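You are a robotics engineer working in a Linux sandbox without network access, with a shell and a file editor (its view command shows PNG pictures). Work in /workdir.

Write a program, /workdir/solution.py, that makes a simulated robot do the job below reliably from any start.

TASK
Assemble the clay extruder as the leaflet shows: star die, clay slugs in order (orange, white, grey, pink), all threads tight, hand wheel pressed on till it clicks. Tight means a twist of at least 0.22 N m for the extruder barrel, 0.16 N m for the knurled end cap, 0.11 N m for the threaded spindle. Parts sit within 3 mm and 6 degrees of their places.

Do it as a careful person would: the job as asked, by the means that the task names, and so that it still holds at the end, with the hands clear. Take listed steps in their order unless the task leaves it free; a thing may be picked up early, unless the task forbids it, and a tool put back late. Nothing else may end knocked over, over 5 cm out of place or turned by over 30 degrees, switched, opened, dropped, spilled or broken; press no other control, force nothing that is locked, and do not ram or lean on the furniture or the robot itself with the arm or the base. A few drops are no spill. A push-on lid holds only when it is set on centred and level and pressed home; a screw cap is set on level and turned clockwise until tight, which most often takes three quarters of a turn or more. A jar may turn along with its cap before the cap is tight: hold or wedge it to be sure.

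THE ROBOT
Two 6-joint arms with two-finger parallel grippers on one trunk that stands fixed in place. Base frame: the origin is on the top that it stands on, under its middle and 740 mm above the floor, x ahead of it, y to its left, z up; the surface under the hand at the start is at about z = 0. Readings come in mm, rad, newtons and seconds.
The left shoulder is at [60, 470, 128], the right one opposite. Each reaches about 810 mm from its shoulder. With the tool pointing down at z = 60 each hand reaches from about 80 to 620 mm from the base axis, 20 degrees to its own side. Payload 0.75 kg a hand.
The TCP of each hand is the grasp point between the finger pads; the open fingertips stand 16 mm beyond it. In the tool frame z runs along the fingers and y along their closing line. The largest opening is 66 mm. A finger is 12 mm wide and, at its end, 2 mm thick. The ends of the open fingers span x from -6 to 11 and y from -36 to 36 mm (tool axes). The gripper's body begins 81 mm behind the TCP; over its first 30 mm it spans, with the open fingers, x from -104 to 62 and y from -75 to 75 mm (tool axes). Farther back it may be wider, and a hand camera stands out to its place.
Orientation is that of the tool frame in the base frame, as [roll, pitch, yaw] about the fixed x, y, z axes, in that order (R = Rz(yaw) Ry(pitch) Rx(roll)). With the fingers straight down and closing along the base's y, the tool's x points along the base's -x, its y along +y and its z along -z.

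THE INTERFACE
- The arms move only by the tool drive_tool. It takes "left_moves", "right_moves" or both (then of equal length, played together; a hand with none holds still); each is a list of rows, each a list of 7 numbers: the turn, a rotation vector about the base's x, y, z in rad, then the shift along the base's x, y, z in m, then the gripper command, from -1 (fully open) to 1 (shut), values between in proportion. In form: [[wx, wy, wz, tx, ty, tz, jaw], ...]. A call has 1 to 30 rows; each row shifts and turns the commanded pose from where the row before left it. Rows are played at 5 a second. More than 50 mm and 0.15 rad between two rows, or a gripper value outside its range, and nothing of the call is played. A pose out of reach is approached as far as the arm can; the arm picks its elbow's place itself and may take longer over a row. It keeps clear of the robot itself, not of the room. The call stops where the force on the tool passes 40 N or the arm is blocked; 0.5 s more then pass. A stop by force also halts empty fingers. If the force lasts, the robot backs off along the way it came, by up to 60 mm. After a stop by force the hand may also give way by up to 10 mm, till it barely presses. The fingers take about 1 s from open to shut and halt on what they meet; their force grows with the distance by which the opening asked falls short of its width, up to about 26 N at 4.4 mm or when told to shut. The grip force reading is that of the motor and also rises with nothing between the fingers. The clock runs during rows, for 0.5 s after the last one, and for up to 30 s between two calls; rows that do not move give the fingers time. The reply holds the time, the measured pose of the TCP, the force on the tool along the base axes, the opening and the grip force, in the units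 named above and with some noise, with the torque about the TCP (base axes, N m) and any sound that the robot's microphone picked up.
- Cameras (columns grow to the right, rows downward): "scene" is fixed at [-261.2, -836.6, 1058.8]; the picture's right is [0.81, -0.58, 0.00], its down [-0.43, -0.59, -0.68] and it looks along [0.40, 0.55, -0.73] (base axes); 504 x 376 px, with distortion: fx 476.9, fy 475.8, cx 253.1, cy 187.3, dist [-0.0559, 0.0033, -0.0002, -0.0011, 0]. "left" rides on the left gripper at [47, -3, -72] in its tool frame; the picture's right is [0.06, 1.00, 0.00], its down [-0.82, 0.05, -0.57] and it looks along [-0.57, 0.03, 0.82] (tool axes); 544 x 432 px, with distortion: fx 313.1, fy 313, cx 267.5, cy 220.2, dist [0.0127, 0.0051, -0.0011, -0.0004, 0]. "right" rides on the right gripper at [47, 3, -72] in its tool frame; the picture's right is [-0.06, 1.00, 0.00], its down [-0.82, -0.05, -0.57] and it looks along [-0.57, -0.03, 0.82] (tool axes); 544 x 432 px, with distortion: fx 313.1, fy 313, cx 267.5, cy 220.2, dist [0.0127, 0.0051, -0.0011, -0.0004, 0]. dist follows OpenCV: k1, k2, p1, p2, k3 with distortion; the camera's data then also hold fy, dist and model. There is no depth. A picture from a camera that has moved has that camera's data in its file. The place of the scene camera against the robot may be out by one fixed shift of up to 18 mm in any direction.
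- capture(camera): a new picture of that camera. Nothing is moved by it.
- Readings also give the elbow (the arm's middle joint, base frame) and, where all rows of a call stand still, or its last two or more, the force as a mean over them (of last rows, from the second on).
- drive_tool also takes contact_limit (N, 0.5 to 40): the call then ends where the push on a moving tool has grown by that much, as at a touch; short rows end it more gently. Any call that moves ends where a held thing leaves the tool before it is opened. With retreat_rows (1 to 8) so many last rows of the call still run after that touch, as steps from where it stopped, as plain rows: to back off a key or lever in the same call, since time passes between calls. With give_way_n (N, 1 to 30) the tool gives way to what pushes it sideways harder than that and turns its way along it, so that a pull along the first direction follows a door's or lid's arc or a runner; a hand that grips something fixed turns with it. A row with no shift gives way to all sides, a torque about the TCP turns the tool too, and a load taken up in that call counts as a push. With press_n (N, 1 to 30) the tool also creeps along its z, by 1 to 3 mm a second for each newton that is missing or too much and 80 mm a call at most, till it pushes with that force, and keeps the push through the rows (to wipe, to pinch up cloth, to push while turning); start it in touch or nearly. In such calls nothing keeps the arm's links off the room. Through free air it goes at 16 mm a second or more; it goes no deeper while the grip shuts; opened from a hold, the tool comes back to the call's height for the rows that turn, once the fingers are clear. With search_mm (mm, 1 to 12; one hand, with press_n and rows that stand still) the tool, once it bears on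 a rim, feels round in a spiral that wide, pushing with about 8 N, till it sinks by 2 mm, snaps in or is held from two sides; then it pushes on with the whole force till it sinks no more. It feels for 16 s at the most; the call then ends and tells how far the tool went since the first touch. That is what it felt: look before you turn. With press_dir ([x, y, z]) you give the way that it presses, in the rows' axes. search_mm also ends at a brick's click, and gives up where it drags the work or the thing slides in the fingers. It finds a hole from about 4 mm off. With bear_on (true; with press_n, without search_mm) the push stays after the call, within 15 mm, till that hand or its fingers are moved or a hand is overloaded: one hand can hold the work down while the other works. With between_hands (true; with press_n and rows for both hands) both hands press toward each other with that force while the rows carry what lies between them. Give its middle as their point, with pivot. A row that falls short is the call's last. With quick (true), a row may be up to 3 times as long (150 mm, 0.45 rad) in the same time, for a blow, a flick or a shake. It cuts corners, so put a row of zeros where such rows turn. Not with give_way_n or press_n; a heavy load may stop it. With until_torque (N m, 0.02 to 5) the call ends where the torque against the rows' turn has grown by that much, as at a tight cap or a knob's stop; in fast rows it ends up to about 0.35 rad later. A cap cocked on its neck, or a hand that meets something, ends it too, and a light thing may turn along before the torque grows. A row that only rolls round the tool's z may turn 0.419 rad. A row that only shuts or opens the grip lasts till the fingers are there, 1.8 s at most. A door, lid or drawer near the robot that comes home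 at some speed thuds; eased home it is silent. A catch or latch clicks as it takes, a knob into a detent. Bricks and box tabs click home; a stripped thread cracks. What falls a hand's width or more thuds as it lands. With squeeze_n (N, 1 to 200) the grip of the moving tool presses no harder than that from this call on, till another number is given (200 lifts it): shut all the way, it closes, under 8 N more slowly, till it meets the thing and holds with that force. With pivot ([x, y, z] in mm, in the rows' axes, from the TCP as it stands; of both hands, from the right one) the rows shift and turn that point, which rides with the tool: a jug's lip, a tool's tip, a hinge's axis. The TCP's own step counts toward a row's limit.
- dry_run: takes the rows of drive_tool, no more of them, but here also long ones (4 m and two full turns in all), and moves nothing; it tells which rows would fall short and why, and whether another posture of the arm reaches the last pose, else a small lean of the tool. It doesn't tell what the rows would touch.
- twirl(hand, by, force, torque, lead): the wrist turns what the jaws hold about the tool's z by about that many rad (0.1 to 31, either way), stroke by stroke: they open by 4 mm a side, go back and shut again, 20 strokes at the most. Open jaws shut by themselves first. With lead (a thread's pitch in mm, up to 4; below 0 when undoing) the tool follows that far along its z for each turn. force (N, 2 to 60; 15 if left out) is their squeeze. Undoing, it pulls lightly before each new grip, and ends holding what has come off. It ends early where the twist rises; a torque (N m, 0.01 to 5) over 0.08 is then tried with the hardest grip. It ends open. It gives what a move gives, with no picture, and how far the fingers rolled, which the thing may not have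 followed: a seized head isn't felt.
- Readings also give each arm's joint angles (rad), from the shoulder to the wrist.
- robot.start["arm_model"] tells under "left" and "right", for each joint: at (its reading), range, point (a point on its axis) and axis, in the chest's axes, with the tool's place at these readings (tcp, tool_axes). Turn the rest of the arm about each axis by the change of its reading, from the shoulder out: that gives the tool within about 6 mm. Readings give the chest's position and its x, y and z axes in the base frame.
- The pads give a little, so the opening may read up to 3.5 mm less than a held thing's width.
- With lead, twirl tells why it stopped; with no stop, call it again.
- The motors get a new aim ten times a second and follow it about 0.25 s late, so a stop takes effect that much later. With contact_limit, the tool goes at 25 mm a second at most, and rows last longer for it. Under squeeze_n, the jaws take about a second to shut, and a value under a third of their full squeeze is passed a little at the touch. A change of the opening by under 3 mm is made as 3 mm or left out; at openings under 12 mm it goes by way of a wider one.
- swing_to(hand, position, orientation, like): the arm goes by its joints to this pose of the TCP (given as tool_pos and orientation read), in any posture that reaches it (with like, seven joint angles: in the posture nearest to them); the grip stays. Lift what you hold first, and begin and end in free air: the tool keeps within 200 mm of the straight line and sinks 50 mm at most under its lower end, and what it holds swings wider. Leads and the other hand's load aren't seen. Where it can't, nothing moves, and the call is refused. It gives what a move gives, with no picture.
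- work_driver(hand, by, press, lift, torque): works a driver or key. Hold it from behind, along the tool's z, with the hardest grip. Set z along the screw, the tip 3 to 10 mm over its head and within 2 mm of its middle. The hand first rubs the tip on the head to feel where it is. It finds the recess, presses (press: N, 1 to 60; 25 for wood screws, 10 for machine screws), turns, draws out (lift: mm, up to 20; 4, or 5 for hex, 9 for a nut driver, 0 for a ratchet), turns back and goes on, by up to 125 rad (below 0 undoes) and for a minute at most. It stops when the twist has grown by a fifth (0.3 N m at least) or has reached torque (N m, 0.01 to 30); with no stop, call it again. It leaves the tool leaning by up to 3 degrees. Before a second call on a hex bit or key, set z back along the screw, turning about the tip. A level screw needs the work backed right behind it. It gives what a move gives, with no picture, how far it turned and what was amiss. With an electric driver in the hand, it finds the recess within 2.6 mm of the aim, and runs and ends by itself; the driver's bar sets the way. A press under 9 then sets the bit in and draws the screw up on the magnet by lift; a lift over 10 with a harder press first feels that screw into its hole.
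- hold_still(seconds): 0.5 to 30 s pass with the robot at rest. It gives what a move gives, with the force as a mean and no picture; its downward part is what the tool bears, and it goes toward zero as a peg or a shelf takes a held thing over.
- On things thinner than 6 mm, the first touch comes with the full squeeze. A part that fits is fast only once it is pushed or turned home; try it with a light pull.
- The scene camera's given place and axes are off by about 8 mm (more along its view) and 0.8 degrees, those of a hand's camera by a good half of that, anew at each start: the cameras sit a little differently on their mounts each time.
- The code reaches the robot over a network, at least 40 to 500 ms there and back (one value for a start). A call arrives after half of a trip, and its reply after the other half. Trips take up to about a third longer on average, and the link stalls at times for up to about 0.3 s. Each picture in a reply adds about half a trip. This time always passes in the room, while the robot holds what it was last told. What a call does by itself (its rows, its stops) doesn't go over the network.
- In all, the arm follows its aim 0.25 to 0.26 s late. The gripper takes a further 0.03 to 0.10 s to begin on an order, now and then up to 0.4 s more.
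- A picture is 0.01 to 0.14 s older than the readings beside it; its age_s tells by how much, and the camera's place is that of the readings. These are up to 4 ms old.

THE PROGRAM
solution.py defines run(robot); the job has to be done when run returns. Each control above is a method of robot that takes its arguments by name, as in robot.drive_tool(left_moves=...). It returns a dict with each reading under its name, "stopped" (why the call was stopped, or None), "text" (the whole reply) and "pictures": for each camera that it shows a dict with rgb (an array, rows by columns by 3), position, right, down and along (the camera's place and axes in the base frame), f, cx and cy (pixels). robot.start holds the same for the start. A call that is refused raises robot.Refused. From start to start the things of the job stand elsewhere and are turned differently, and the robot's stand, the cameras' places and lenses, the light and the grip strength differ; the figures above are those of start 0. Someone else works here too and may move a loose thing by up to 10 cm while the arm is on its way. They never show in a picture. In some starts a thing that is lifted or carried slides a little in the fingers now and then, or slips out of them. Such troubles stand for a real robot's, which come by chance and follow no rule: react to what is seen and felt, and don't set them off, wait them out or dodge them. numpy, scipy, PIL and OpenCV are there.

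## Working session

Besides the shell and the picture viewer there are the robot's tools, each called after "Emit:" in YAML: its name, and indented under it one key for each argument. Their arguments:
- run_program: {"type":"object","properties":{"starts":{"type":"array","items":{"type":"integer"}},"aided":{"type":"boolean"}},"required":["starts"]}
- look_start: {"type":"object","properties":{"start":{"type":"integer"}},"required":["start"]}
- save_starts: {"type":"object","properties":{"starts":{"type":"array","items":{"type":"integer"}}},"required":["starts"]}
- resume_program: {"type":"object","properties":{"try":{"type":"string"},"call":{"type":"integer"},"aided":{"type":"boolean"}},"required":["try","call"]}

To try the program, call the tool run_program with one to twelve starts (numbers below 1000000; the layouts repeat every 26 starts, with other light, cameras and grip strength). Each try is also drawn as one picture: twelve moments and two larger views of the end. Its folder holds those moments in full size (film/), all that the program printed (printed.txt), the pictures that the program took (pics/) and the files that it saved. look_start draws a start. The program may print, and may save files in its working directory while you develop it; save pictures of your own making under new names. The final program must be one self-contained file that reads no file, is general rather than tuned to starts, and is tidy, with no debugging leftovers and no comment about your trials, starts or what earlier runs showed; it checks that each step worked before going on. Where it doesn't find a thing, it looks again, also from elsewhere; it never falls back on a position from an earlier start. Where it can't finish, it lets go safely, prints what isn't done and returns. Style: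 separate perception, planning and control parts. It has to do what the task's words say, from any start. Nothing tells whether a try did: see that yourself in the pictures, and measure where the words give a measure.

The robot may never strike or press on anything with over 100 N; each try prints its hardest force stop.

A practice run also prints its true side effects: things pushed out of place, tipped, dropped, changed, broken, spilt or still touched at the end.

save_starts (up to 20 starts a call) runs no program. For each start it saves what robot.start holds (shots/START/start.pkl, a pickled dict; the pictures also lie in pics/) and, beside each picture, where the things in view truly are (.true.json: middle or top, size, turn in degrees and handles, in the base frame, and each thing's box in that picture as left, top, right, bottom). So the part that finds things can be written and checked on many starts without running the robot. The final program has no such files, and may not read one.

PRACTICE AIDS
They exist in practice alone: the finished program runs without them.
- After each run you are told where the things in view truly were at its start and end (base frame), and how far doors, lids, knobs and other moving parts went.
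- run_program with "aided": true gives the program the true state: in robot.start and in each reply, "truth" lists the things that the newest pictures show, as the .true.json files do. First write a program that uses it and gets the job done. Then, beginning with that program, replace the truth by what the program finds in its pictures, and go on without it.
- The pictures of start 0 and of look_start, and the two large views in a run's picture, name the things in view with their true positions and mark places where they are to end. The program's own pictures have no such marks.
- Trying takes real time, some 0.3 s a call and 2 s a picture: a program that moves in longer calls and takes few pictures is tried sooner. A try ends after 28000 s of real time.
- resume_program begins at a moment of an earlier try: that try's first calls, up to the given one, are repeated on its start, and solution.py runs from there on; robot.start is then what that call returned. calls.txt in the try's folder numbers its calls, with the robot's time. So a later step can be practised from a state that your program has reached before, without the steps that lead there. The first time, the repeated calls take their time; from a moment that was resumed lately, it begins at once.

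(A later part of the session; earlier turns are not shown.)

```bash
cd /workdir/dev; ls; wc -l src/*; cat src/90_assembly*
```

```text
a1.py
a2.py
a3.py
a4.py
a5.py
a6.py
a7.py
b1.py
b2.py
b3.py
b4.py
b5.py
ba.py
ba2.py
base0.py
build.py
c.py
c1.py
c2.py
chk.py
data.py
devlog.py
e1.py
e2.py
e3.py
e4.py
e5.py
e_tmp.py
ed.py
fing.py
fing2.py
fit.py
g4.py
g5.py
geo.py
geo2.py
geo3.py
harness.py
inj.py
kin.py
lib.py
log.txt
m.py
mon.sh
mont.py
off.py
q1.py
q2.py
q3.py
q4.py
q5.py
sfm.py
sm.py
src
src_ctx10a
src_ctx11a
src_ctx12a
src_ctx3
src_ctx5
src_ctx7
src_ctx8a
src_ctx9a
ss.py
stats.py
t1.py
t10.py
t11.py
t12.py
t13.py
t14.py
t2.py
t20.py
t21.py
t22.py
t23.py
t3.py
t4.py
t5.py
t6.py
t7.py
t8.py
t9.py
tc.py
tc2.py
td.py
tp.py
u1.py
u2.py
x1.py
x2.py
x3.py
x4.py
x5.py
x6.py
x7.py
x8.py
y1.py
z1.py
   184 src/10_geometry.py
    80 src/20_robot.py
    74 src/30_things.py
   232 src/40_views.py
   107 src/45_fit.py
   382 src/50_find.py
    54 src/55_measure.py
   436 src/60_plan.py
   170 src/70_arm.py
   264 src/80_job.py
   360 src/90_assembly.py
  2343 total


# ======================================================================================
# Control: the steps of the leaflet
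# ======================================================================================

STROKE = 2.5  # the wrist rolls from minus this to this for each stroke on a thread
TRIES = 8


class Assembly(Handling):
    grey_below = 0.03  # a pale slug that is darker than this in the hand is the grey one
    pulls = 0  # each try to pull a part out of a tube comes from another side

    def place_stand(self):
        """Slides the stand to where the fitting arm gets upright over it, after clearing its way."""
        scene = self.scene
        for _ in range(16):
            start = scene.poses["stand"][:3, 3]
            if can_build(scene, self.fitter.kin, start):
                scene.reserved = np.array([[*start[:2], 95]])
                return
            goal, in_way = plan_slide(scene, self.fitter.kin)
            L('slide', start, goal, in_way)  #DEV
            scene.reserved = np.c_[np.linspace(start, goal, 8)[:, :2], np.full(8, 95)]
            if in_way:
                self.relay(in_way[0])
            else:
                self.push_stand(goal)
        raise Trouble("the stand could not be brought within reach")

    def push_stand(self, goal):
        scene = self.scene
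        kin, tool, way = plan_push(scene, self.kins, goal)
        arm = self.arm_of(kin)
        arm.set_jaw(0)
        self.travel(arm, shifted(tool, HOVER * UP))
        seen = self.close_look(arm, "stand", scene.poses["stand"])
        if seen is None:
            return
        tool = shifted(tool, (seen - scene.poses["stand"])[:3, 3])
        scene.move("stand", seen)
        arm.glide(shifted(tool, 22 * UP))
        arm.settle(shifted(tool, 12 * UP), within=2.0)
        arm.glide(tool)
        end, start, way = shifted(tool, way + POCKET_PLAY * unit(way)), arm.tool[:3, 3], unit(way)
        for _ in range(int(np.linalg.norm(end[:3, 3] - start) / 20) + 2):
            left = (end - arm.tool)[:3, 3] @ way
            if left < 10:
                break
            step = shifted(end, -max(0.0, left - 30) * way + (arm.tool - end)[2, 3] * UP)
            arm.glide(step, pace=8.0, press_n=4, press_dir=[0, 0, -1])
            L('  push', left, rd(arm), np.degrees(arm.tool[:2, 2]))  #DEV
        gone = (arm.tool[:3, 3] - start) @ way
        arm.still(10, press_n=1, press_dir=way.tolist())
        L('  eased', rd(arm), np.degrees(arm.tool[:2, 2]))  #DEV
        scene.move("stand", shifted(seen, max(0.0, gone - POCKET_PLAY) * way))
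        over = shifted(pose(arm.tool[:3, 3], tool[:3, :3]), 50 * UP)
        for _ in range(2):
            arm.glide(over)
            L('  out', rd(arm), np.degrees(arm.tool[:2, 2]))  #DEV
        self.look_near("stand")
        self.just_found = None

    def offer(self, name, height):
        """Fetches a part and holds it at some height over the top of its base."""
        arm, base = self.fitter, PARTS[name].base
        spins = yaw_of(self.scene.poses["stand"]) + (30 + 60 * np.arange(6)) * DEG if name == "holder" else SPINS
        for _ in range(4):
            self.fetch(name)
            place = self.aim(arm, base, [rot_z(spin) for spin in spins])
            if name == "white slug":
                self.make_sure_of_white()
            if arm.load == name and held_squarely(name, arm.held):
                return self.lower(arm, place, height)
            L('SLID', name)  #DEV
            self.set_down(arm)
        raise Trouble(f"the {name} keeps sliding in the fingers")

    def make_sure_of_white(self):
        """Swaps the names of the pale slugs if the one that was taken for white proves grey in the open light."""
        arm, scene = self.fitter, self.scene
        shade = shade_in_hand(arm.carried, arm.look())
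        L('  shade %.2f' % shade)  #DEV
        if shade < self.grey_below and "grey slug" in scene.poses:
            self.grey_below = shade - 0.03
            scene.poses["white slug"], arm.load = scene.remove("grey slug"), "grey slug"

    def come_down(self, point, opening, turn=0.0):
        """Brings the fingertips down to a point of the extruder's axis."""
        arm = self.fitter
        tool = pose(point, pointing_down(arm.kin.bearing(point)[0] + turn)) @ pose([-PAD_X * (not opening), 0, -FINGERTIP])
        arm.set_jaw(opening)
        self.travel(arm, shifted(tool, 45 * UP))
        arm.glide(shifted(tool, 12 * UP))
        arm.settle(tool, within=0.8)

    def height_over_seat(self, name):
        return self.fitter.carried[2, 3] - self.scene.seat(name)[2, 3]

    def gauge(self, name):
        """Measures in a picture how far a part of the extruder stands above its seat."""
        scene, view = self.scene, self.fitter.look()
        T, support = fit_mounted(scene, name, view, (1.5, 1.5, 2.5, 0, 0, 0))
        L('  gauge', name, (T - scene.seat(name))[:3, 3], 'was %.1f' % scene.assembled[name], '%.2f' % support, tr(self, name))  #DEV
        show(view, [(SHAPES[name], T)], 'gauge_' + name)  #DEV
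        if support > 0.2:
            scene.mount(name, T[2, 3] - scene.seat(name)[2, 3])
        return scene.assembled[name]

    def seat_holder(self):
        """Lowers the holder's hexagon into the stand, turning it on the rim until it drops."""
        arm = self.fitter
        self.offer("holder", 2)
        arm.press(4)
        for _ in range(32):
            L('  holder', self.height_over_seat('holder'), rd(arm))  #DEV
            if self.height_over_seat("holder") < 13:
                break
            arm.turn(0.039, 0.02, rest=2, press_n=4)
        else:
            raise Trouble("the holder does not go into the stand")
        self.release(arm, 40)
        self.scene.mount("holder")
        arm.still(2)
        if self.gauge("holder") > 2.5:
            raise Trouble("the holder has stuck above its seat")
        self.scene.mount("holder")

    def peek(self, name):
        """Looks down a part's tube and tells whether the part lies at its seat."""
        arm, scene = self.fitter, self.scene
        self.travel(arm, plan_peek(scene, arm.kin, scene.top(PARTS[name].base), self.spheres(arm)))
        view = arm.look()
        L('  peek', name, tr(self, name))  #DEV
        show(view, [(SHAPES[name], scene.seat(name))], 'peek_' + name)  #DEV
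        above = height_in_tube(scene, name, view)
        return above is not None and -11 < above < 8

    def pull_out(self, name):
        """Closes the fingers over a tube's mouth and lifts out a part that has caught there; tells whether one has."""
        arm = self.fitter
        self.pulls += 1
        self.come_down(self.scene.top(PARTS[name].base) + 2.5 * UP, opening_for(name), (0, 60, -60)[self.pulls % 3] * DEG)
        arm.grip(0, squeeze_n=PARTS[name].squeeze)
        L('NUDGE', name, arm.opening, tr(self, name))  #DEV
        if arm.opening > PARTS[name].width - 8:
            self.scene.poses[name] = arm.tool @ hold_from_above(name, 0.0)
            self.lift(arm, name, hold_from_above(name, 0.0))
            return True
        caught = arm.opening > 5
        arm.grip(opening_for(name))
        arm.rise(25)
        return caught

    def put_in_mouth(self, name):
        """Holds a part in the mouth of its tube. The die and the piston are eased past the chamfer, on which they would tip."""
        arm = self.fitter
        self.offer(name, -2.5 if name in SLUGS else 1)
        if name == "piston":
            arm.glide(shifted(arm.tool, (FINGERTIP + 2.5 - arm.held[2, 3]) * UP), pace=2.0, rest=1)
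            L('  piston in by', (self.scene.top("barrel") - arm.carried[:3, 3]), rd(arm))  #DEV
        if name == "star die":
            arm.press(2)
            L('  die in by', (self.scene.top("holder") - arm.carried[:3, 3])[2], rd(arm))  #DEV
            if arm.carried[2, 3] > self.scene.top("holder")[2] - 1.5:
                raise Trouble("the star die does not go into the holder")

    def drop_in(self, name):
        """Lets the die, a slug or the piston slide down into its tube; one that was lost may be in there already."""
        scene, offered, tube = self.scene, name in self.scene.poses, PARTS[name].base
        if offered:
            self.put_in_mouth(name)
            self.release(self.fitter, 25)
            scene.remove(name)
        if self.peek(name):
            return scene.mount(name)
        if self.pull_out(name):
            raise Trouble(f"the {name} has caught in the mouth of the {tube}")
        if self.peek(name):
            return scene.mount(name)
        if offered:
            self.look_for([name], self.survey())
        if name in scene.poses or not offered:
            raise Trouble(f"the {name} is not in the {tube}")
        print(f"The {name} went into the {tube}, but is not seen to lie flat at its seat.")
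        scene.mount(name)

    def start_thread(self, name):
        """Sets a threaded part on the start of its thread."""
        arm, thread = self.fitter, THREADS[name]
        self.offer(name, 2)
        arm.press(4)
        L('  rests', self.height_over_seat(name), rd(arm))  #DEV
        if self.height_over_seat(name) > thread.travel + 2.5:
            raise Trouble(f"the {name} does not reach its thread")
        above = min(thread.travel, max(0.0, self.height_over_seat(name) + 1.5))
        if name == "spindle":  # it would tip before its thread has caught
            above -= (STROKE - arm.joints[5]) * thread.pitch / (2 * np.pi)
            arm.turn(STROKE - arm.joints[5], 0.14)
        self.release(arm, 0)
        self.scene.mount(name, above)

    def take_thread(self, name):
        """Winds the open hand back and closes it on the extruder's axis; tells how far the part has yet to go."""
        arm, scene = self.fitter, self.scene
        arm.grip(opening_for(name))
        arm.roll(-STROKE)
        above = self.gauge(name)
        axes = turn_onto(arm.tool[:3, 2], -UP) @ arm.tool[:3, :3]
        arm.settle(pose(shifted(scene.poses[name], (FINGERTIP + PARTS[name].tips) * UP)[:3, 3], axes), within=0.8)
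        arm.grip(0, squeeze_n=15)
        if arm.opening < PARTS[name].width - 5:
            scene.remove(name)
            raise Trouble(f"the {name} is not on the {PARTS[name].base}")
        return above

    def tighten(self, name, friction):
        """Twists a seated part with the hardest grip until it is firm or the fingers slip; tells the twist that it took."""
        arm, twists, most = self.fitter, [], 0.0
        arm.grip(0, squeeze_n=200)
        while len(twists) < 24 and most < THREADS[name].firm:
            arm.roll(arm.joints[5] + 0.035, rest=2)
            twists.append(arm.twist - friction)
            most = max(most, np.median([0, 0, *twists][-3:]))
        L('  twists', np.array(twists), 'friction %.2f most %.2f' % (friction, most), tr(self, name))  #DEV
        return most

    def run_down(self, name):
        """Turns a part down its thread, stroke by stroke, until it is tight; False if it only spins at its seat."""
        arm, scene, thread = self.fitter, self.scene, THREADS[name]
        frictions, stiff, idle = [], False, 0
        for _ in range(14):
            above = self.take_thread(name)
            if stiff and above > 2.5:
                raise Trouble(f"the {name} jams {above:.0f} mm above its seat")
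            if stiff and self.tighten(name, np.median(frictions or 0.07)) > 1.05 * thread.tight:
                return True
            start = arm.joints[5]
            stiff = arm.roll(STROKE, 0.3, until_torque=0.09)
            L('  stroke', arm.joints[5] - start, stiff, rd(arm))  #DEV
            scene.mount(name, max(0.0, above - (arm.joints[5] - start) * thread.pitch / (2 * np.pi)))
            frictions += [] if stiff else [arm.twist]
            idle += above < 2 and not stiff
            if idle == 3:
                return False
        raise Trouble(f"the {name} does not get tight")

    def turn_over(self, name):
        """Takes off a part whose thread does not catch. Only one of the barrel's like ends does: it is the other."""
        arm, scene = self.fitter, self.scene
        if PARTS[name].either_way_up:
            scene.poses[name], scene.ends_known[name] = upended(name, scene.poses[name]), -UP
        L('TURN OVER', name, tr(self, name))  #DEV
        arm.grip(0, squeeze_n=PARTS[name].squeeze)
        self.lift(arm, name, inverse(arm.tool) @ scene.poses[name])
        self.set_down(arm)

    def screw_in(self, name):
        """Screws a part tight. One that was lost may have fallen into its place."""
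        arm, scene = self.fitter, self.scene
        if name not in scene.poses:
            scene.mount(name, THREADS[name].travel / 2)
        for _ in range(3):
            if name in scene.assembled:
                self.come_down(scene.poses[name][:3, 3] + (PARTS[name].tips + 3) * UP, opening_for(name))
            else:
                self.start_thread(name)
            if self.run_down(name):
                scene.mount(name)
                arm.grip(opening_for(name))
                return arm.glide(backed_off(arm.tool, 45))
            self.turn_over(name)
        raise Trouble(f"the thread of the {name} does not catch")

    def press_level(self, force):
        """Presses straight down and takes out the lean that the load gives the hand."""
        arm = self.fitter
        level = pose(arm.tool[:3, 3], turn_onto(arm.tool[:3, 2], -UP) @ arm.tool[:3, :3])
        arm.play(np.linspace(0, arm.posture(level) - arm.joints, 3)[1:], 5, press_n=force, press_dir=[0, 0, -1])
        L('  press', force, arm.tool[2, 3] - FINGERTIP - self.scene.top('wheel')[2], rd(arm), arm.reply.get('heard'))  #DEV

    def snap_on_wheel(self):
        """Sets the wheel on the spindle and presses on its hub until it clicks. One that was lost may sit there."""
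        arm, scene = self.fitter, self.scene
        if "wheel" in scene.poses and "wheel" not in scene.assembled:
            self.offer("wheel", 2)
            arm.press(3)
            if self.height_over_seat("wheel") > 6:
                raise Trouble("the wheel does not go over the spindle's end")
            self.release(arm, 45)
        scene.mount("wheel")
        self.come_down(scene.top("wheel") + 4 * UP, 0)
        arm.press(3, most=9)
        L('  on hub', arm.tool[2, 3] - FINGERTIP - scene.top('wheel')[2], rd(arm), tr(self, 'wheel'))  #DEV
        if arm.tool[2, 3] - FINGERTIP < scene.top("wheel")[2] - 4:
            scene.remove("wheel")
            raise Trouble("the wheel is not on the spindle")
        for force in range(9, 31, 3):
            self.press_level(force)
            clicked = any(word in str(arm.reply.get("heard")) for word in ("snap", "click"))
            if clicked:
                break
        for easing in (*range(force - 5, 2, -5), 1):
            self.press_level(easing)
        arm.glide(shifted(arm.tool, 45 * UP))
        if not clicked:
            raise Trouble("the wheel did not click")

    def steps(self):
        """What is to be done, in order: the words for it and the means."""
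        yield "find the parts", self.get_bearings
        yield "bring the stand within reach", self.place_stand
        yield "seat the die holder", self.seat_holder
        for name in list(PARTS)[1:-1]:
            if name in THREADS:
                yield f"screw the {name} tight", partial(self.screw_in, name)
            else:
                yield f"put the {name} in", partial(self.drop_in, name)
        yield "press the hand wheel on", self.snap_on_wheel

    def recover(self):
        """Frees the hands and looks where the loose things are now."""
        self.let_go()
        if "board" in self.scene.poses:
            views = self.survey()
            keep_views(self, views, 'recover')  #DEV
            self.look_for(self.scene.loose(), views)

    def attempt(self, words, step, failures):
        """Does a step, and tries it again after trouble; tells whether it was done."""
        for number in range(TRIES):
            try:
                if number:
                    self.recover()
                step()
                return True
            except failures as trouble:
                print(f"Trouble with '{words}': {trouble}")
                L('TROUBLE', words, trouble, traceback.format_exc() if not isinstance(trouble, Trouble) else '')  #DEV
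        return False


def run(robot):
    robot = Spy(robot)  #DEV
    job, failures = Assembly(robot), (Trouble, robot.Refused)
    job = dev_job(job)  #DEV
    steps = list(job.steps())
    steps = steps[job.done:]  #DEV
    while steps and job.attempt(*steps[0], failures):
        dev_done(job, steps[0][0])  #DEV
        del steps[0]
    for attitudes in (ATTITUDES, ATTITUDES[2:]):
        try:
            job.let_go(attitudes)
            break
        except failures as trouble:
            print(f"Trouble with taking the hands clear: {trouble}")
    dev_end(job)  #DEV
    print("Not done: " + "; ".join(words for words, _ in steps) if steps else "The extruder is assembled.")
```

```bash
cd /workdir/dev; cat src/80_job*; cat src/70_arm*
```

```text
# ======================================================================================
# Control: finding, taking and setting down
# ======================================================================================

# Where each hand looks at the table from: azimuth, radius, height, turn and lean.
SURVEY = [(0, 300, 250, 30, -15), (20, 300, 250, -30, -15), (20, 360, 250, 60, -30), (40, 420, 250, 60, -15),
          (40, 470, 250, 60, 0), (70, 300, 250, 30, -15), (70, 240, 250, 0, -15), (60, 360, 250, -60, -30)]


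class Handling:
    """Both arms at work among the things on the table."""

    def __init__(self, robot):
        self.robot = robot  #DEV
        self.arms = {side: Arm(robot, side) for side in SIDES}
        self.fitter = self.arms["right"]
        self.scene = Scene()
        self.surveys = 0
        self.just_found = None  # a thing that was looked for from close by and not touched since

    @property
    def kins(self):
        return [arm.kin for arm in self.arms.values()]

    def arm_of(self, kin):
        return next(arm for arm in self.arms.values() if arm.kin is kin)

    @staticmethod
    def spheres(arm):
        hand = hand_spheres(max(arm.opening, (1 - arm.jaw) * FULL_OPENING / 2))
        return np.vstack([hand, load_spheres(arm.load, arm.held)]) if arm.load else hand

    def route(self, arm, T, rest):
        for _ in range(3):
            arm.follow(plan_route(self.scene, arm.kin, arm.joints, arm.posture(T), self.spheres(arm)), rest=rest)
            if np.linalg.norm((arm.tool - T)[:3, 3]) < 25:
                return
            L('  SHORT', P(T), rd(arm))  #DEV
        raise Trouble(f"the {arm.side} hand does not get to where it is sent")

    def park(self, arm):
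        T = arm.kin.around_shoulder(-5 * DEG, 260, 270)
        if np.linalg.norm(arm.tool[:3, 3] - T[:3, 3]) > 40:
            self.route(arm, T, 0)

    def travel(self, arm, T, rest=2):
        """Takes a hand through free air to a pose, with the other one out of the way."""
        for other in self.arms.values():
            if other is not arm:
                self.park(other)
        self.route(arm, T, rest)

    def views_from(self, arm, poses):
        arm.set_jaw(FULL_OPENING)
        views = []
        for T in poses:
            if arm.kin.reaches(T) and min(self.scene.room(arm.kin, arm.posture(T), self.spheres(arm))) > 15:
                self.travel(arm, T)
                views.append(arm.look())
        return views

    def survey(self):
        """Pictures of the whole table, from other places each time."""
        swing = (0, 10, -10)[self.surveys % 3]
        self.surveys += 1
        return [view for arm in self.arms.values() for view in self.views_from(arm, [
            arm.kin.around_shoulder((azimuth + swing) * DEG, radius, height, (turn - 2 * swing) * DEG, lean * DEG)
            for azimuth, radius, height, turn, lean in SURVEY])]

    def get_bearings(self):
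        """Calibrates the arms and finds all the things."""
        scene = self.scene = Scene()
        for arm in self.arms.values():
            arm.kin.forget_calibration()
        views = self.survey()
        keep_views(self, views, 'survey')  #DEV
        scene.poses["board"] = find_board(calibrate(views), views)
        leaflet = find_leaflet(views)
        if leaflet is not None:
            scene.poses["leaflet"] = leaflet
        self.look_for(scene.loose(), views)
        self.fitter = min(self.arms.values(), key=lambda arm: arm.kin.bearing(scene.middle("block"))[1])

    def look_for(self, names, views):
        """Finds things in some views; for those that are missing it looks over the table again."""
        scene = self.scene
        for surveys_left in (2, 1, 0):
            find_things(scene, views, names)
            report(self, names)  #DEV
            if len(views) > 5:
                scene.clutter = find_clutter(scene, views)
            names = [name for name in names if name not in scene.poses and name != "square die"]
            if not names or not surveys_left:
                break
            if len(views) > 5:
                scene.ruled_out = []
            views.clear()
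            views += self.survey()
            keep_views(self, views, 'again')  #DEV
        if set(names) - set(PARTS):
            raise Trouble(f"the {' and the '.join(names)} cannot be seen")

    def look_near(self, name):
        """Looks for a thing about the place where it was last seen."""
        point = self.scene.middle(name)
        arm = min(self.arms.values(), key=lambda a: a.kin.bearing(point)[1])
        views = self.views_from(arm, list(outlooks(self.scene, arm.kin, point)))
        keep_views(self, views, 'near')  #DEV
        self.look_for([name], views)
        self.just_found = name

    def close_look(self, arm, name, T):
        """A thing's pose as the hand sees it from just before it; None if it was elsewhere and had to be found anew."""
        view, trusted, self.just_found = arm.look(), self.just_found == name, None
        seen, quality = refine(self.scene, name, T, [view], 4, doubt=0.0 if trusted else 0.8)
        L('hover', name, arm.side, P(arm.tool), 'seen', P(seen), 'moved', (seen - T)[:3, 3], 'q %.2f' % quality, tr(self, name))  #DEV
        show(view, [(SHAPES[name], seen)], 'hover_' + name)  #DEV
        if quality > 0.3 and abs(seen[:3, 2] @ T[:3, 2]) > 0.96:
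            return seen
        if trusted and quality > 0.12:
            return T
        if trusted:
            self.scene.ruled_out.append((name, self.scene.middle(name)))
        self.look_near(name)
        return None

    def pick(self, name, grasp):
        """Takes a part and lifts it clear; False if it does not lie as the grasp was planned."""
        arm, scene, part = self.arm_of(grasp.kin), self.scene, PARTS[name]
        arm.set_jaw(grasp.opening)
        self.travel(arm, backed_off(grasp.tool, HOVER))
        planned = grasp.tool @ grasp.held
        T = self.close_look(arm, name, planned)
        if T is None:
            return False
        scene.poses[name] = T = pose(T[:3, 3], turn_onto(planned[:3, 2], T[:3, 2]) @ planned[:3, :3])
        tool = T @ inverse(grasp.held)
        if np.linalg.norm((tool - grasp.tool)[:3, 3]) > 7 or angle_between(tool[:3, 2], grasp.tool[:3, 2]) > 8 * DEG:
            return False
        arm.glide(backed_off(tool, 12))
        arm.settle(tool, within=1.0)
        held = inverse(arm.tool) @ T
        arm.grip(0, squeeze_n=part.squeeze)
        L('  gripped', arm.opening, arm.reply[arm.side + '_grasp_force'], 'held', P(held), tr(self, name))  #DEV
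        if abs(arm.opening + 0.8 - width_in_pads(name, held)) > 3:
            if arm.opening < 5:
                scene.ruled_out.append((name, scene.middle(name)))
            raise Trouble(f"the fingers closed to {arm.opening:.0f} mm, which is not the width of the {name}")
        view = self.lift(arm, name, held)
        if name == "holder":
            arm.held = inverse(view.tool) @ turn_to_corners(view.tool @ arm.held, [view])
            L('  hex yaw %.1f' % (np.degrees(yaw_of(arm.carried)) % 60), tr(self, name))  #DEV
        return True

    def lift(self, arm, name, held):
        """Lifts a gripped part clear, and returns a view of it in the fingers."""
        height = 75 if stands_in_block(self.scene, name) else 45
        arm.load, arm.held = name, held
        self.scene.remove(name)
        arm.rise(height)
        return self.check_hold(arm)

    @staticmethod
    def check_hold(arm):
        """Measures how the part sits in the fingers, and returns the view."""
        view = arm.look()
        arm.held, support = fit_held(arm.load, arm.held, view)
        L('  in hand', P(arm.held), arm.held[:3, 2], '%.2f' % support, 'opening', arm.opening, 'at', P(arm.carried), tr(arm, arm.load))  #DEV
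        show(view, [(SHAPES[arm.load], view.tool @ arm.held)], 'held_' + arm.load)  #DEV
        return view

    def release(self, arm, back=35):
        name, arm.load = arm.load, None
        self.scene.poses[name] = arm.tool @ arm.held
        arm.grip(opening_for(name))
        if back:
            arm.glide(backed_off(arm.tool, back))

    def aim(self, arm, base, turns):
        """Looks at a base from beside it: the pose, in one of some turns, that stands the held part on it."""
        scene, name = self.scene, arm.load
        place = plan_release(scene, arm.kin, name, arm.held, [pose(scene.top(base), R) for R in turns], [base])
        if place is None:
            raise Trouble(f"the hand cannot bring the {name} to the {base}")
        self.travel(arm, plan_side_look(scene, arm.kin, place @ inverse(arm.held), self.spheres(arm)))
        view = self.check_hold(arm)
        load = [(SHAPES[name], view.tool @ arm.held)]
        T, support = fit_mounted(scene, base, view, (3, 3, 1, 0, 0, 2 * (base not in PARTS)), load)
        L('  aim', base, P(T), 'moved', (T - scene.poses[base])[:3, 3], '%.2f' % support, tr(self, base))  #DEV
        show(view, load + [(SHAPES[base], T)], 'aim_' + name)  #DEV
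        if support < 0.2:
            raise Trouble(f"the {base} is not where it was")
        scene.move(base, T)
        return pose(apply(T, height_of(base) * UP), place[:3, :3])

    def lower(self, arm, place, height):
        """Brings the held part to some height over a place, with a last look at its hold on the way."""
        arm.glide(shifted(place, 12 * UP) @ inverse(arm.held), rest=1)
        self.check_hold(arm)
        arm.settle(shifted(place, height * UP) @ inverse(arm.held), way=UP)
        L('  lowered', rd(arm))  #DEV

    def set_down(self, arm, attitudes=ATTITUDES):
        """Puts the held part where the fitting arm can go on with it, in the first attitude that can be done."""
        scene, name = self.scene, arm.load
        for attitude in attitudes:
            place = plan_place(scene, arm.kin, name, arm.held, self.fitter.kin, attitude)
            if place is not None:
                break
        else:
            raise Trouble(f"there is no free place to set the {name} down")
        L('set down', name, attitude, P(place), P(place @ inverse(arm.held)))  #DEV
        if name == "spindle" and attitude == "standing":
            self.lower(arm, self.aim(arm, "block", [place[:3, :3]]), 3)
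            arm.press(3)
            L('  pressed', P(arm.carried), rd(arm))  #DEV
            if arm.carried[2, 3] > place[2, 3] + 8:
                raise Trouble("the spindle does not go into the block")
            place = pose([*scene.poses["block"][:2, 3], place[2, 3]], place[:3, :3])
        else:
            self.travel(arm, shifted(place, 30 * UP) @ inverse(arm.held))
            self.check_hold(arm)
            arm.glide(shifted(place, 10 * UP) @ inverse(arm.held))
            arm.settle(shifted(place, 0.7 * UP) @ inverse(arm.held), within=2.0, way=UP)
            place = shifted(place, (arm.carried - place)[:3, 3] * [1, 1, 0])
        self.release(arm)
        if attitude == "leaning":
            place = resting(name, apply(place, height_of(name) / 3 * UP), np.eye(3), scene.level(place[:3, 3]))
        scene.poses[name] = place

    def relay(self, name):
        """Moves a part to a better place."""
        grasp = plan_relay(self.scene, self.kins, self.fitter.kin, name)
        L('relay', name, 'tool', P(grasp.tool), 'held', P(grasp.held), grasp.opening)  #DEV
        if self.pick(name, grasp):
            self.set_down(self.arm_of(grasp.kin))

    def fetch(self, name):
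        """Gets a part into the fitting hand, held squarely from above."""
        for _ in range(8):
            if name not in self.scene.poses:
                raise Trouble(f"the {name} cannot be seen")
            grasp = ready_grasp(self.scene, self.fitter.kin, name)
            if grasp is None:
                self.relay(name)
            elif self.pick(name, grasp):
                if held_squarely(name, self.fitter.held):
                    return
                self.set_down(self.fitter)
        raise Trouble(f"the {name} could not be taken squarely")

    def let_go(self, attitudes=ATTITUDES):
        """Sets down what is held and takes the hands clear."""
        for arm in sorted(self.arms.values(), key=lambda arm: arm.tool[2, 3]):
            if not arm.load:
                arm.grip(max(arm.opening + 16, 30) if arm.opening > 5 else 0)
            if min(self.scene.room(arm.kin, arm.joints, self.spheres(arm))) < 15:
                arm.rise(55)
            if arm.load:
                self.check_hold(arm)
                self.set_down(arm, attitudes)
            self.park(arm)


# ======================================================================================
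# Control: one arm
# ======================================================================================

# How far a joint's aim must lead it, at least, before friction lets it go.
DEAD_BAND = np.array([0.21, 0.40, 0.26, 0.075, 0.075, 0.2]) * DEG
# How far the joints hang below their aims under the arm's weight.
SAG = np.array([0, 0.75, 0.4, 0, 0, 0]) * DEG


class Arm:
    """Moves one arm in calibrated coordinates and makes up for its joints' friction."""

    def __init__(self, robot, side):
        self.robot, self.side = robot, side
        self.kin = Kinematics(side, robot.start)
        self.jaw = -1.0
        self.load, self.held = None, None  # the name of what it holds, and its pose in the tool frame
        self.lead = np.zeros(6)  # where each joint's aim lies within its dead band
        self.take(robot.start)

    def take(self, reply):
        self.reply = reply
        R = Rotation.from_euler("xyz", reply[self.side + "_orientation"]).as_matrix()
        read = np.delete(reply[self.side + "_joint angles"], 2)
        from_pose = self.kin.joints(pose(reply[self.side + "_tool_pos"], R))
        agree = from_pose is not None and np.abs(from_pose - read).max() < 0.02
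        self.read_joints = from_pose if agree else read

    @property
    def joints(self):
        return self.read_joints + self.kin.offsets

    @property
    def tool(self):
        return self.kin.tool(self.joints)

    @property
    def carried(self):
        """The pose of the held part."""
        return self.tool @ self.held

    @property
    def opening(self):
        return self.reply[self.side + "_gripper_width"]

    @property
    def twist(self):
        """The torque that holds against a clockwise turn."""
        return self.reply[self.side + "_moment"][2]

    def send(self, rows, **options):
        """Plays rows; tells whether a stop that was asked for ended them."""
        rows = [[*map(float, row), float(self.jaw)] for row in rows]
        self.take(self.robot.drive_tool(**{self.side + "_moves": rows}, **options))
        if self.load and (self.opening < width_in_pads(self.load, self.held) / 2 or "left the tool" in str(self.reply["stopped"])):
            name, self.load = self.load, None
            raise Trouble(f"the {name} slipped out of the {self.side} hand")
        if self.reply["stopped"] and "until_torque" not in options:
            raise Trouble(self.reply["stopped"])
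        return bool(self.reply["stopped"])

    def still(self, count=1, **options):
        return self.send(np.zeros((count, 6)), **options)

    def set_jaw(self, opening):
        self.jaw = 1 - 2 * min(opening, FULL_OPENING) / FULL_OPENING

    def grip(self, opening, **options):
        self.set_jaw(opening)
        self.still(2, **options)

    def play(self, moves, rest=0, **options):
        """Plays a row for each joint move (all counted from here), then rest rows that stand still."""
        moves = np.vstack([np.zeros(6), moves])
        poses = [self.kin.tool(q) for q in self.read_joints + self.lead - SAG + moves]
        rows = []
        for a, b, step in zip(poses, poses[1:], np.diff(moves, axis=0)):
            turn, shift = vec_rot(b[:3, :3] @ a[:3, :3].T), (b[:3, 3] - a[:3, 3]) / 1000
            parts = 1 + int(max(np.linalg.norm(turn) / (0.149 if step[:5].any() else 0.41), np.linalg.norm(shift) / 0.049))
            rows += [np.r_[turn, shift] / parts] * parts
            self.lead = np.clip(self.lead + step, -DEAD_BAND, DEAD_BAND)
        rows += [np.zeros(6)] * rest
        return any(self.send(rows[i:i + 30], **options) for i in range(0, len(rows), 30))

    def follow(self, path, pace=45.0, rest=0, **options):
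        """Runs along a list of postures, starting and ending gently; pace is mm a row."""
        corners = np.array([self.joints, *path])
        dense = [corners[0]]
        for a, b in zip(corners, corners[1:]):
            dense.extend(np.linspace(a, b, 2 + int(np.abs(b - a).max() / 0.03))[1:])
        poses = np.array([self.kin.tool(q) for q in dense])
        shifts = np.linalg.norm(np.diff(poses[:, :3, 3], axis=0), axis=1)
        turns = np.linalg.norm(vec_rot(poses[1:, :3, :3] @ poses[:-1, :3, :3].transpose(0, 2, 1)), axis=1)
        effort = np.r_[0, np.cumsum(np.maximum(shifts / pace, turns / 0.135) + 1e-9)]
        steps = np.arange(int(effort[-1]) + 3)
        speeds = np.minimum(1, 0.45 * (1 + np.minimum(steps, steps[::-1])))
        marks = np.cumsum(speeds) / speeds.sum() * effort[-1]
        moves = np.array([np.interp(marks, effort, q) for q in np.transpose(dense)]).T - corners[0]
        lead, leads = self.lead, []
        for step in np.diff(moves, axis=0, prepend=0):
            lead = np.clip(lead + step * 6, -DEAD_BAND, DEAD_BAND)
            leads.append(lead - self.lead)
        return self.play(moves + leads, rest, **options)

    def posture(self, T):
        q = self.kin.joints(T)
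        if q is None or self.kin.to_limits(q) < 0:
            raise Trouble(f"the {self.side} arm cannot reach {np.round(T[:3, 3])}")
        return q

    def glide(self, T, pace=20.0, **options):
        """Moves in a straight line."""
        return self.follow([self.posture(step) for step in between(self.tool, T, 15.0)], pace, **options)

    def rise(self, height):
        """Moves straight up, or where the joints forbid that, swings up about the shoulder."""
        steps = [self.kin.joints(T) for T in between(self.tool, shifted(self.tool, height * UP), 15.0)]
        if any(q is None or self.kin.to_limits(q) < 0 for q in steps):
            steps = [self.joints - [0, height / self.kin.bearing(self.tool[:3, 3])[1], 0, 0, 0, 0]]
        self.follow(steps, 20.0, rest=1)

    def settle(self, T, within=0.5, way=None):
        """Brings the TCP, or the foot of what is held, to its place in T, from behind or from a given way.

        Joints that slide slowly stop where they should, so each try is a short stroke of them all.
        """
        goal, point = self.posture(T), self.held[:3, 3] if self.load else np.zeros(3)
        stroke = self.posture(backed_off(T, 8) if way is None else shifted(T, 8 * way)) - goal
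        way = np.where(stroke < 0, -1, 1)
        stroke = way * np.maximum(np.abs(stroke), 3 * DEAD_BAND + 0.5 * DEG)
        misses = []
        for slack in within + 0.15 * np.arange(8):
            end = goal - self.joints - way * DEAD_BAND - self.lead
            self.play([(end + stroke) / 2, *np.linspace(end + stroke, end, 10)], rest=1)
            miss = apply(T, point) - apply(self.tool, point)
            L('    settle', self.side, len(misses), miss, np.degrees(goal - self.joints), -way)  #DEV
            if np.hypot(*miss[:2]) < slack and abs(miss[2]) < 0.6 + slack:
                break
            misses.append(miss)
            if len(misses) > 2 and miss @ misses[-2] > 4.5 ** 2:
                raise Trouble(f"something holds the {self.side} hand {np.linalg.norm(miss):.0f} mm off its place")

    def roll(self, to, step=0.4, rest=1, **options):
        """Rolls the wrist alone to an angle. The other joints slip to their aims meanwhile."""
        by = to - self.joints[5]
        stopped = self.play(np.linspace(0, [0, 0, 0, 0, 0, by], 2 + int(abs(by) / step))[1:], rest, **options)
        if abs(by) > 2:
            self.lead[:5] = 0
        return stopped

    def turn(self, by, step, rest=1, **options):
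        """Turns what is held clockwise about the upright through its foot."""
        angles = np.linspace(0, -by, 2 + int(abs(by) / step))[1:]
        return self.play([self.posture(spun(self.tool, a, self.carried[:3, 3])) - self.joints for a in angles], rest, **options)

    def press(self, force, most=45.0):
        """Lets what is held sink under a light push until it rests, or has gone so far."""
        start = height = self.tool[2, 3]
        for _ in range(8):
            self.still(8, press_n=force, press_dir=[0, 0, -1])
            height, before = self.tool[2, 3], height
            if before - height < 1 or start - height > most:
                break

    def look(self):
        picture = self.robot.capture(camera=self.side)["pictures"][self.side]
        return View(picture, self.kin, self.read_joints, self.opening)
```

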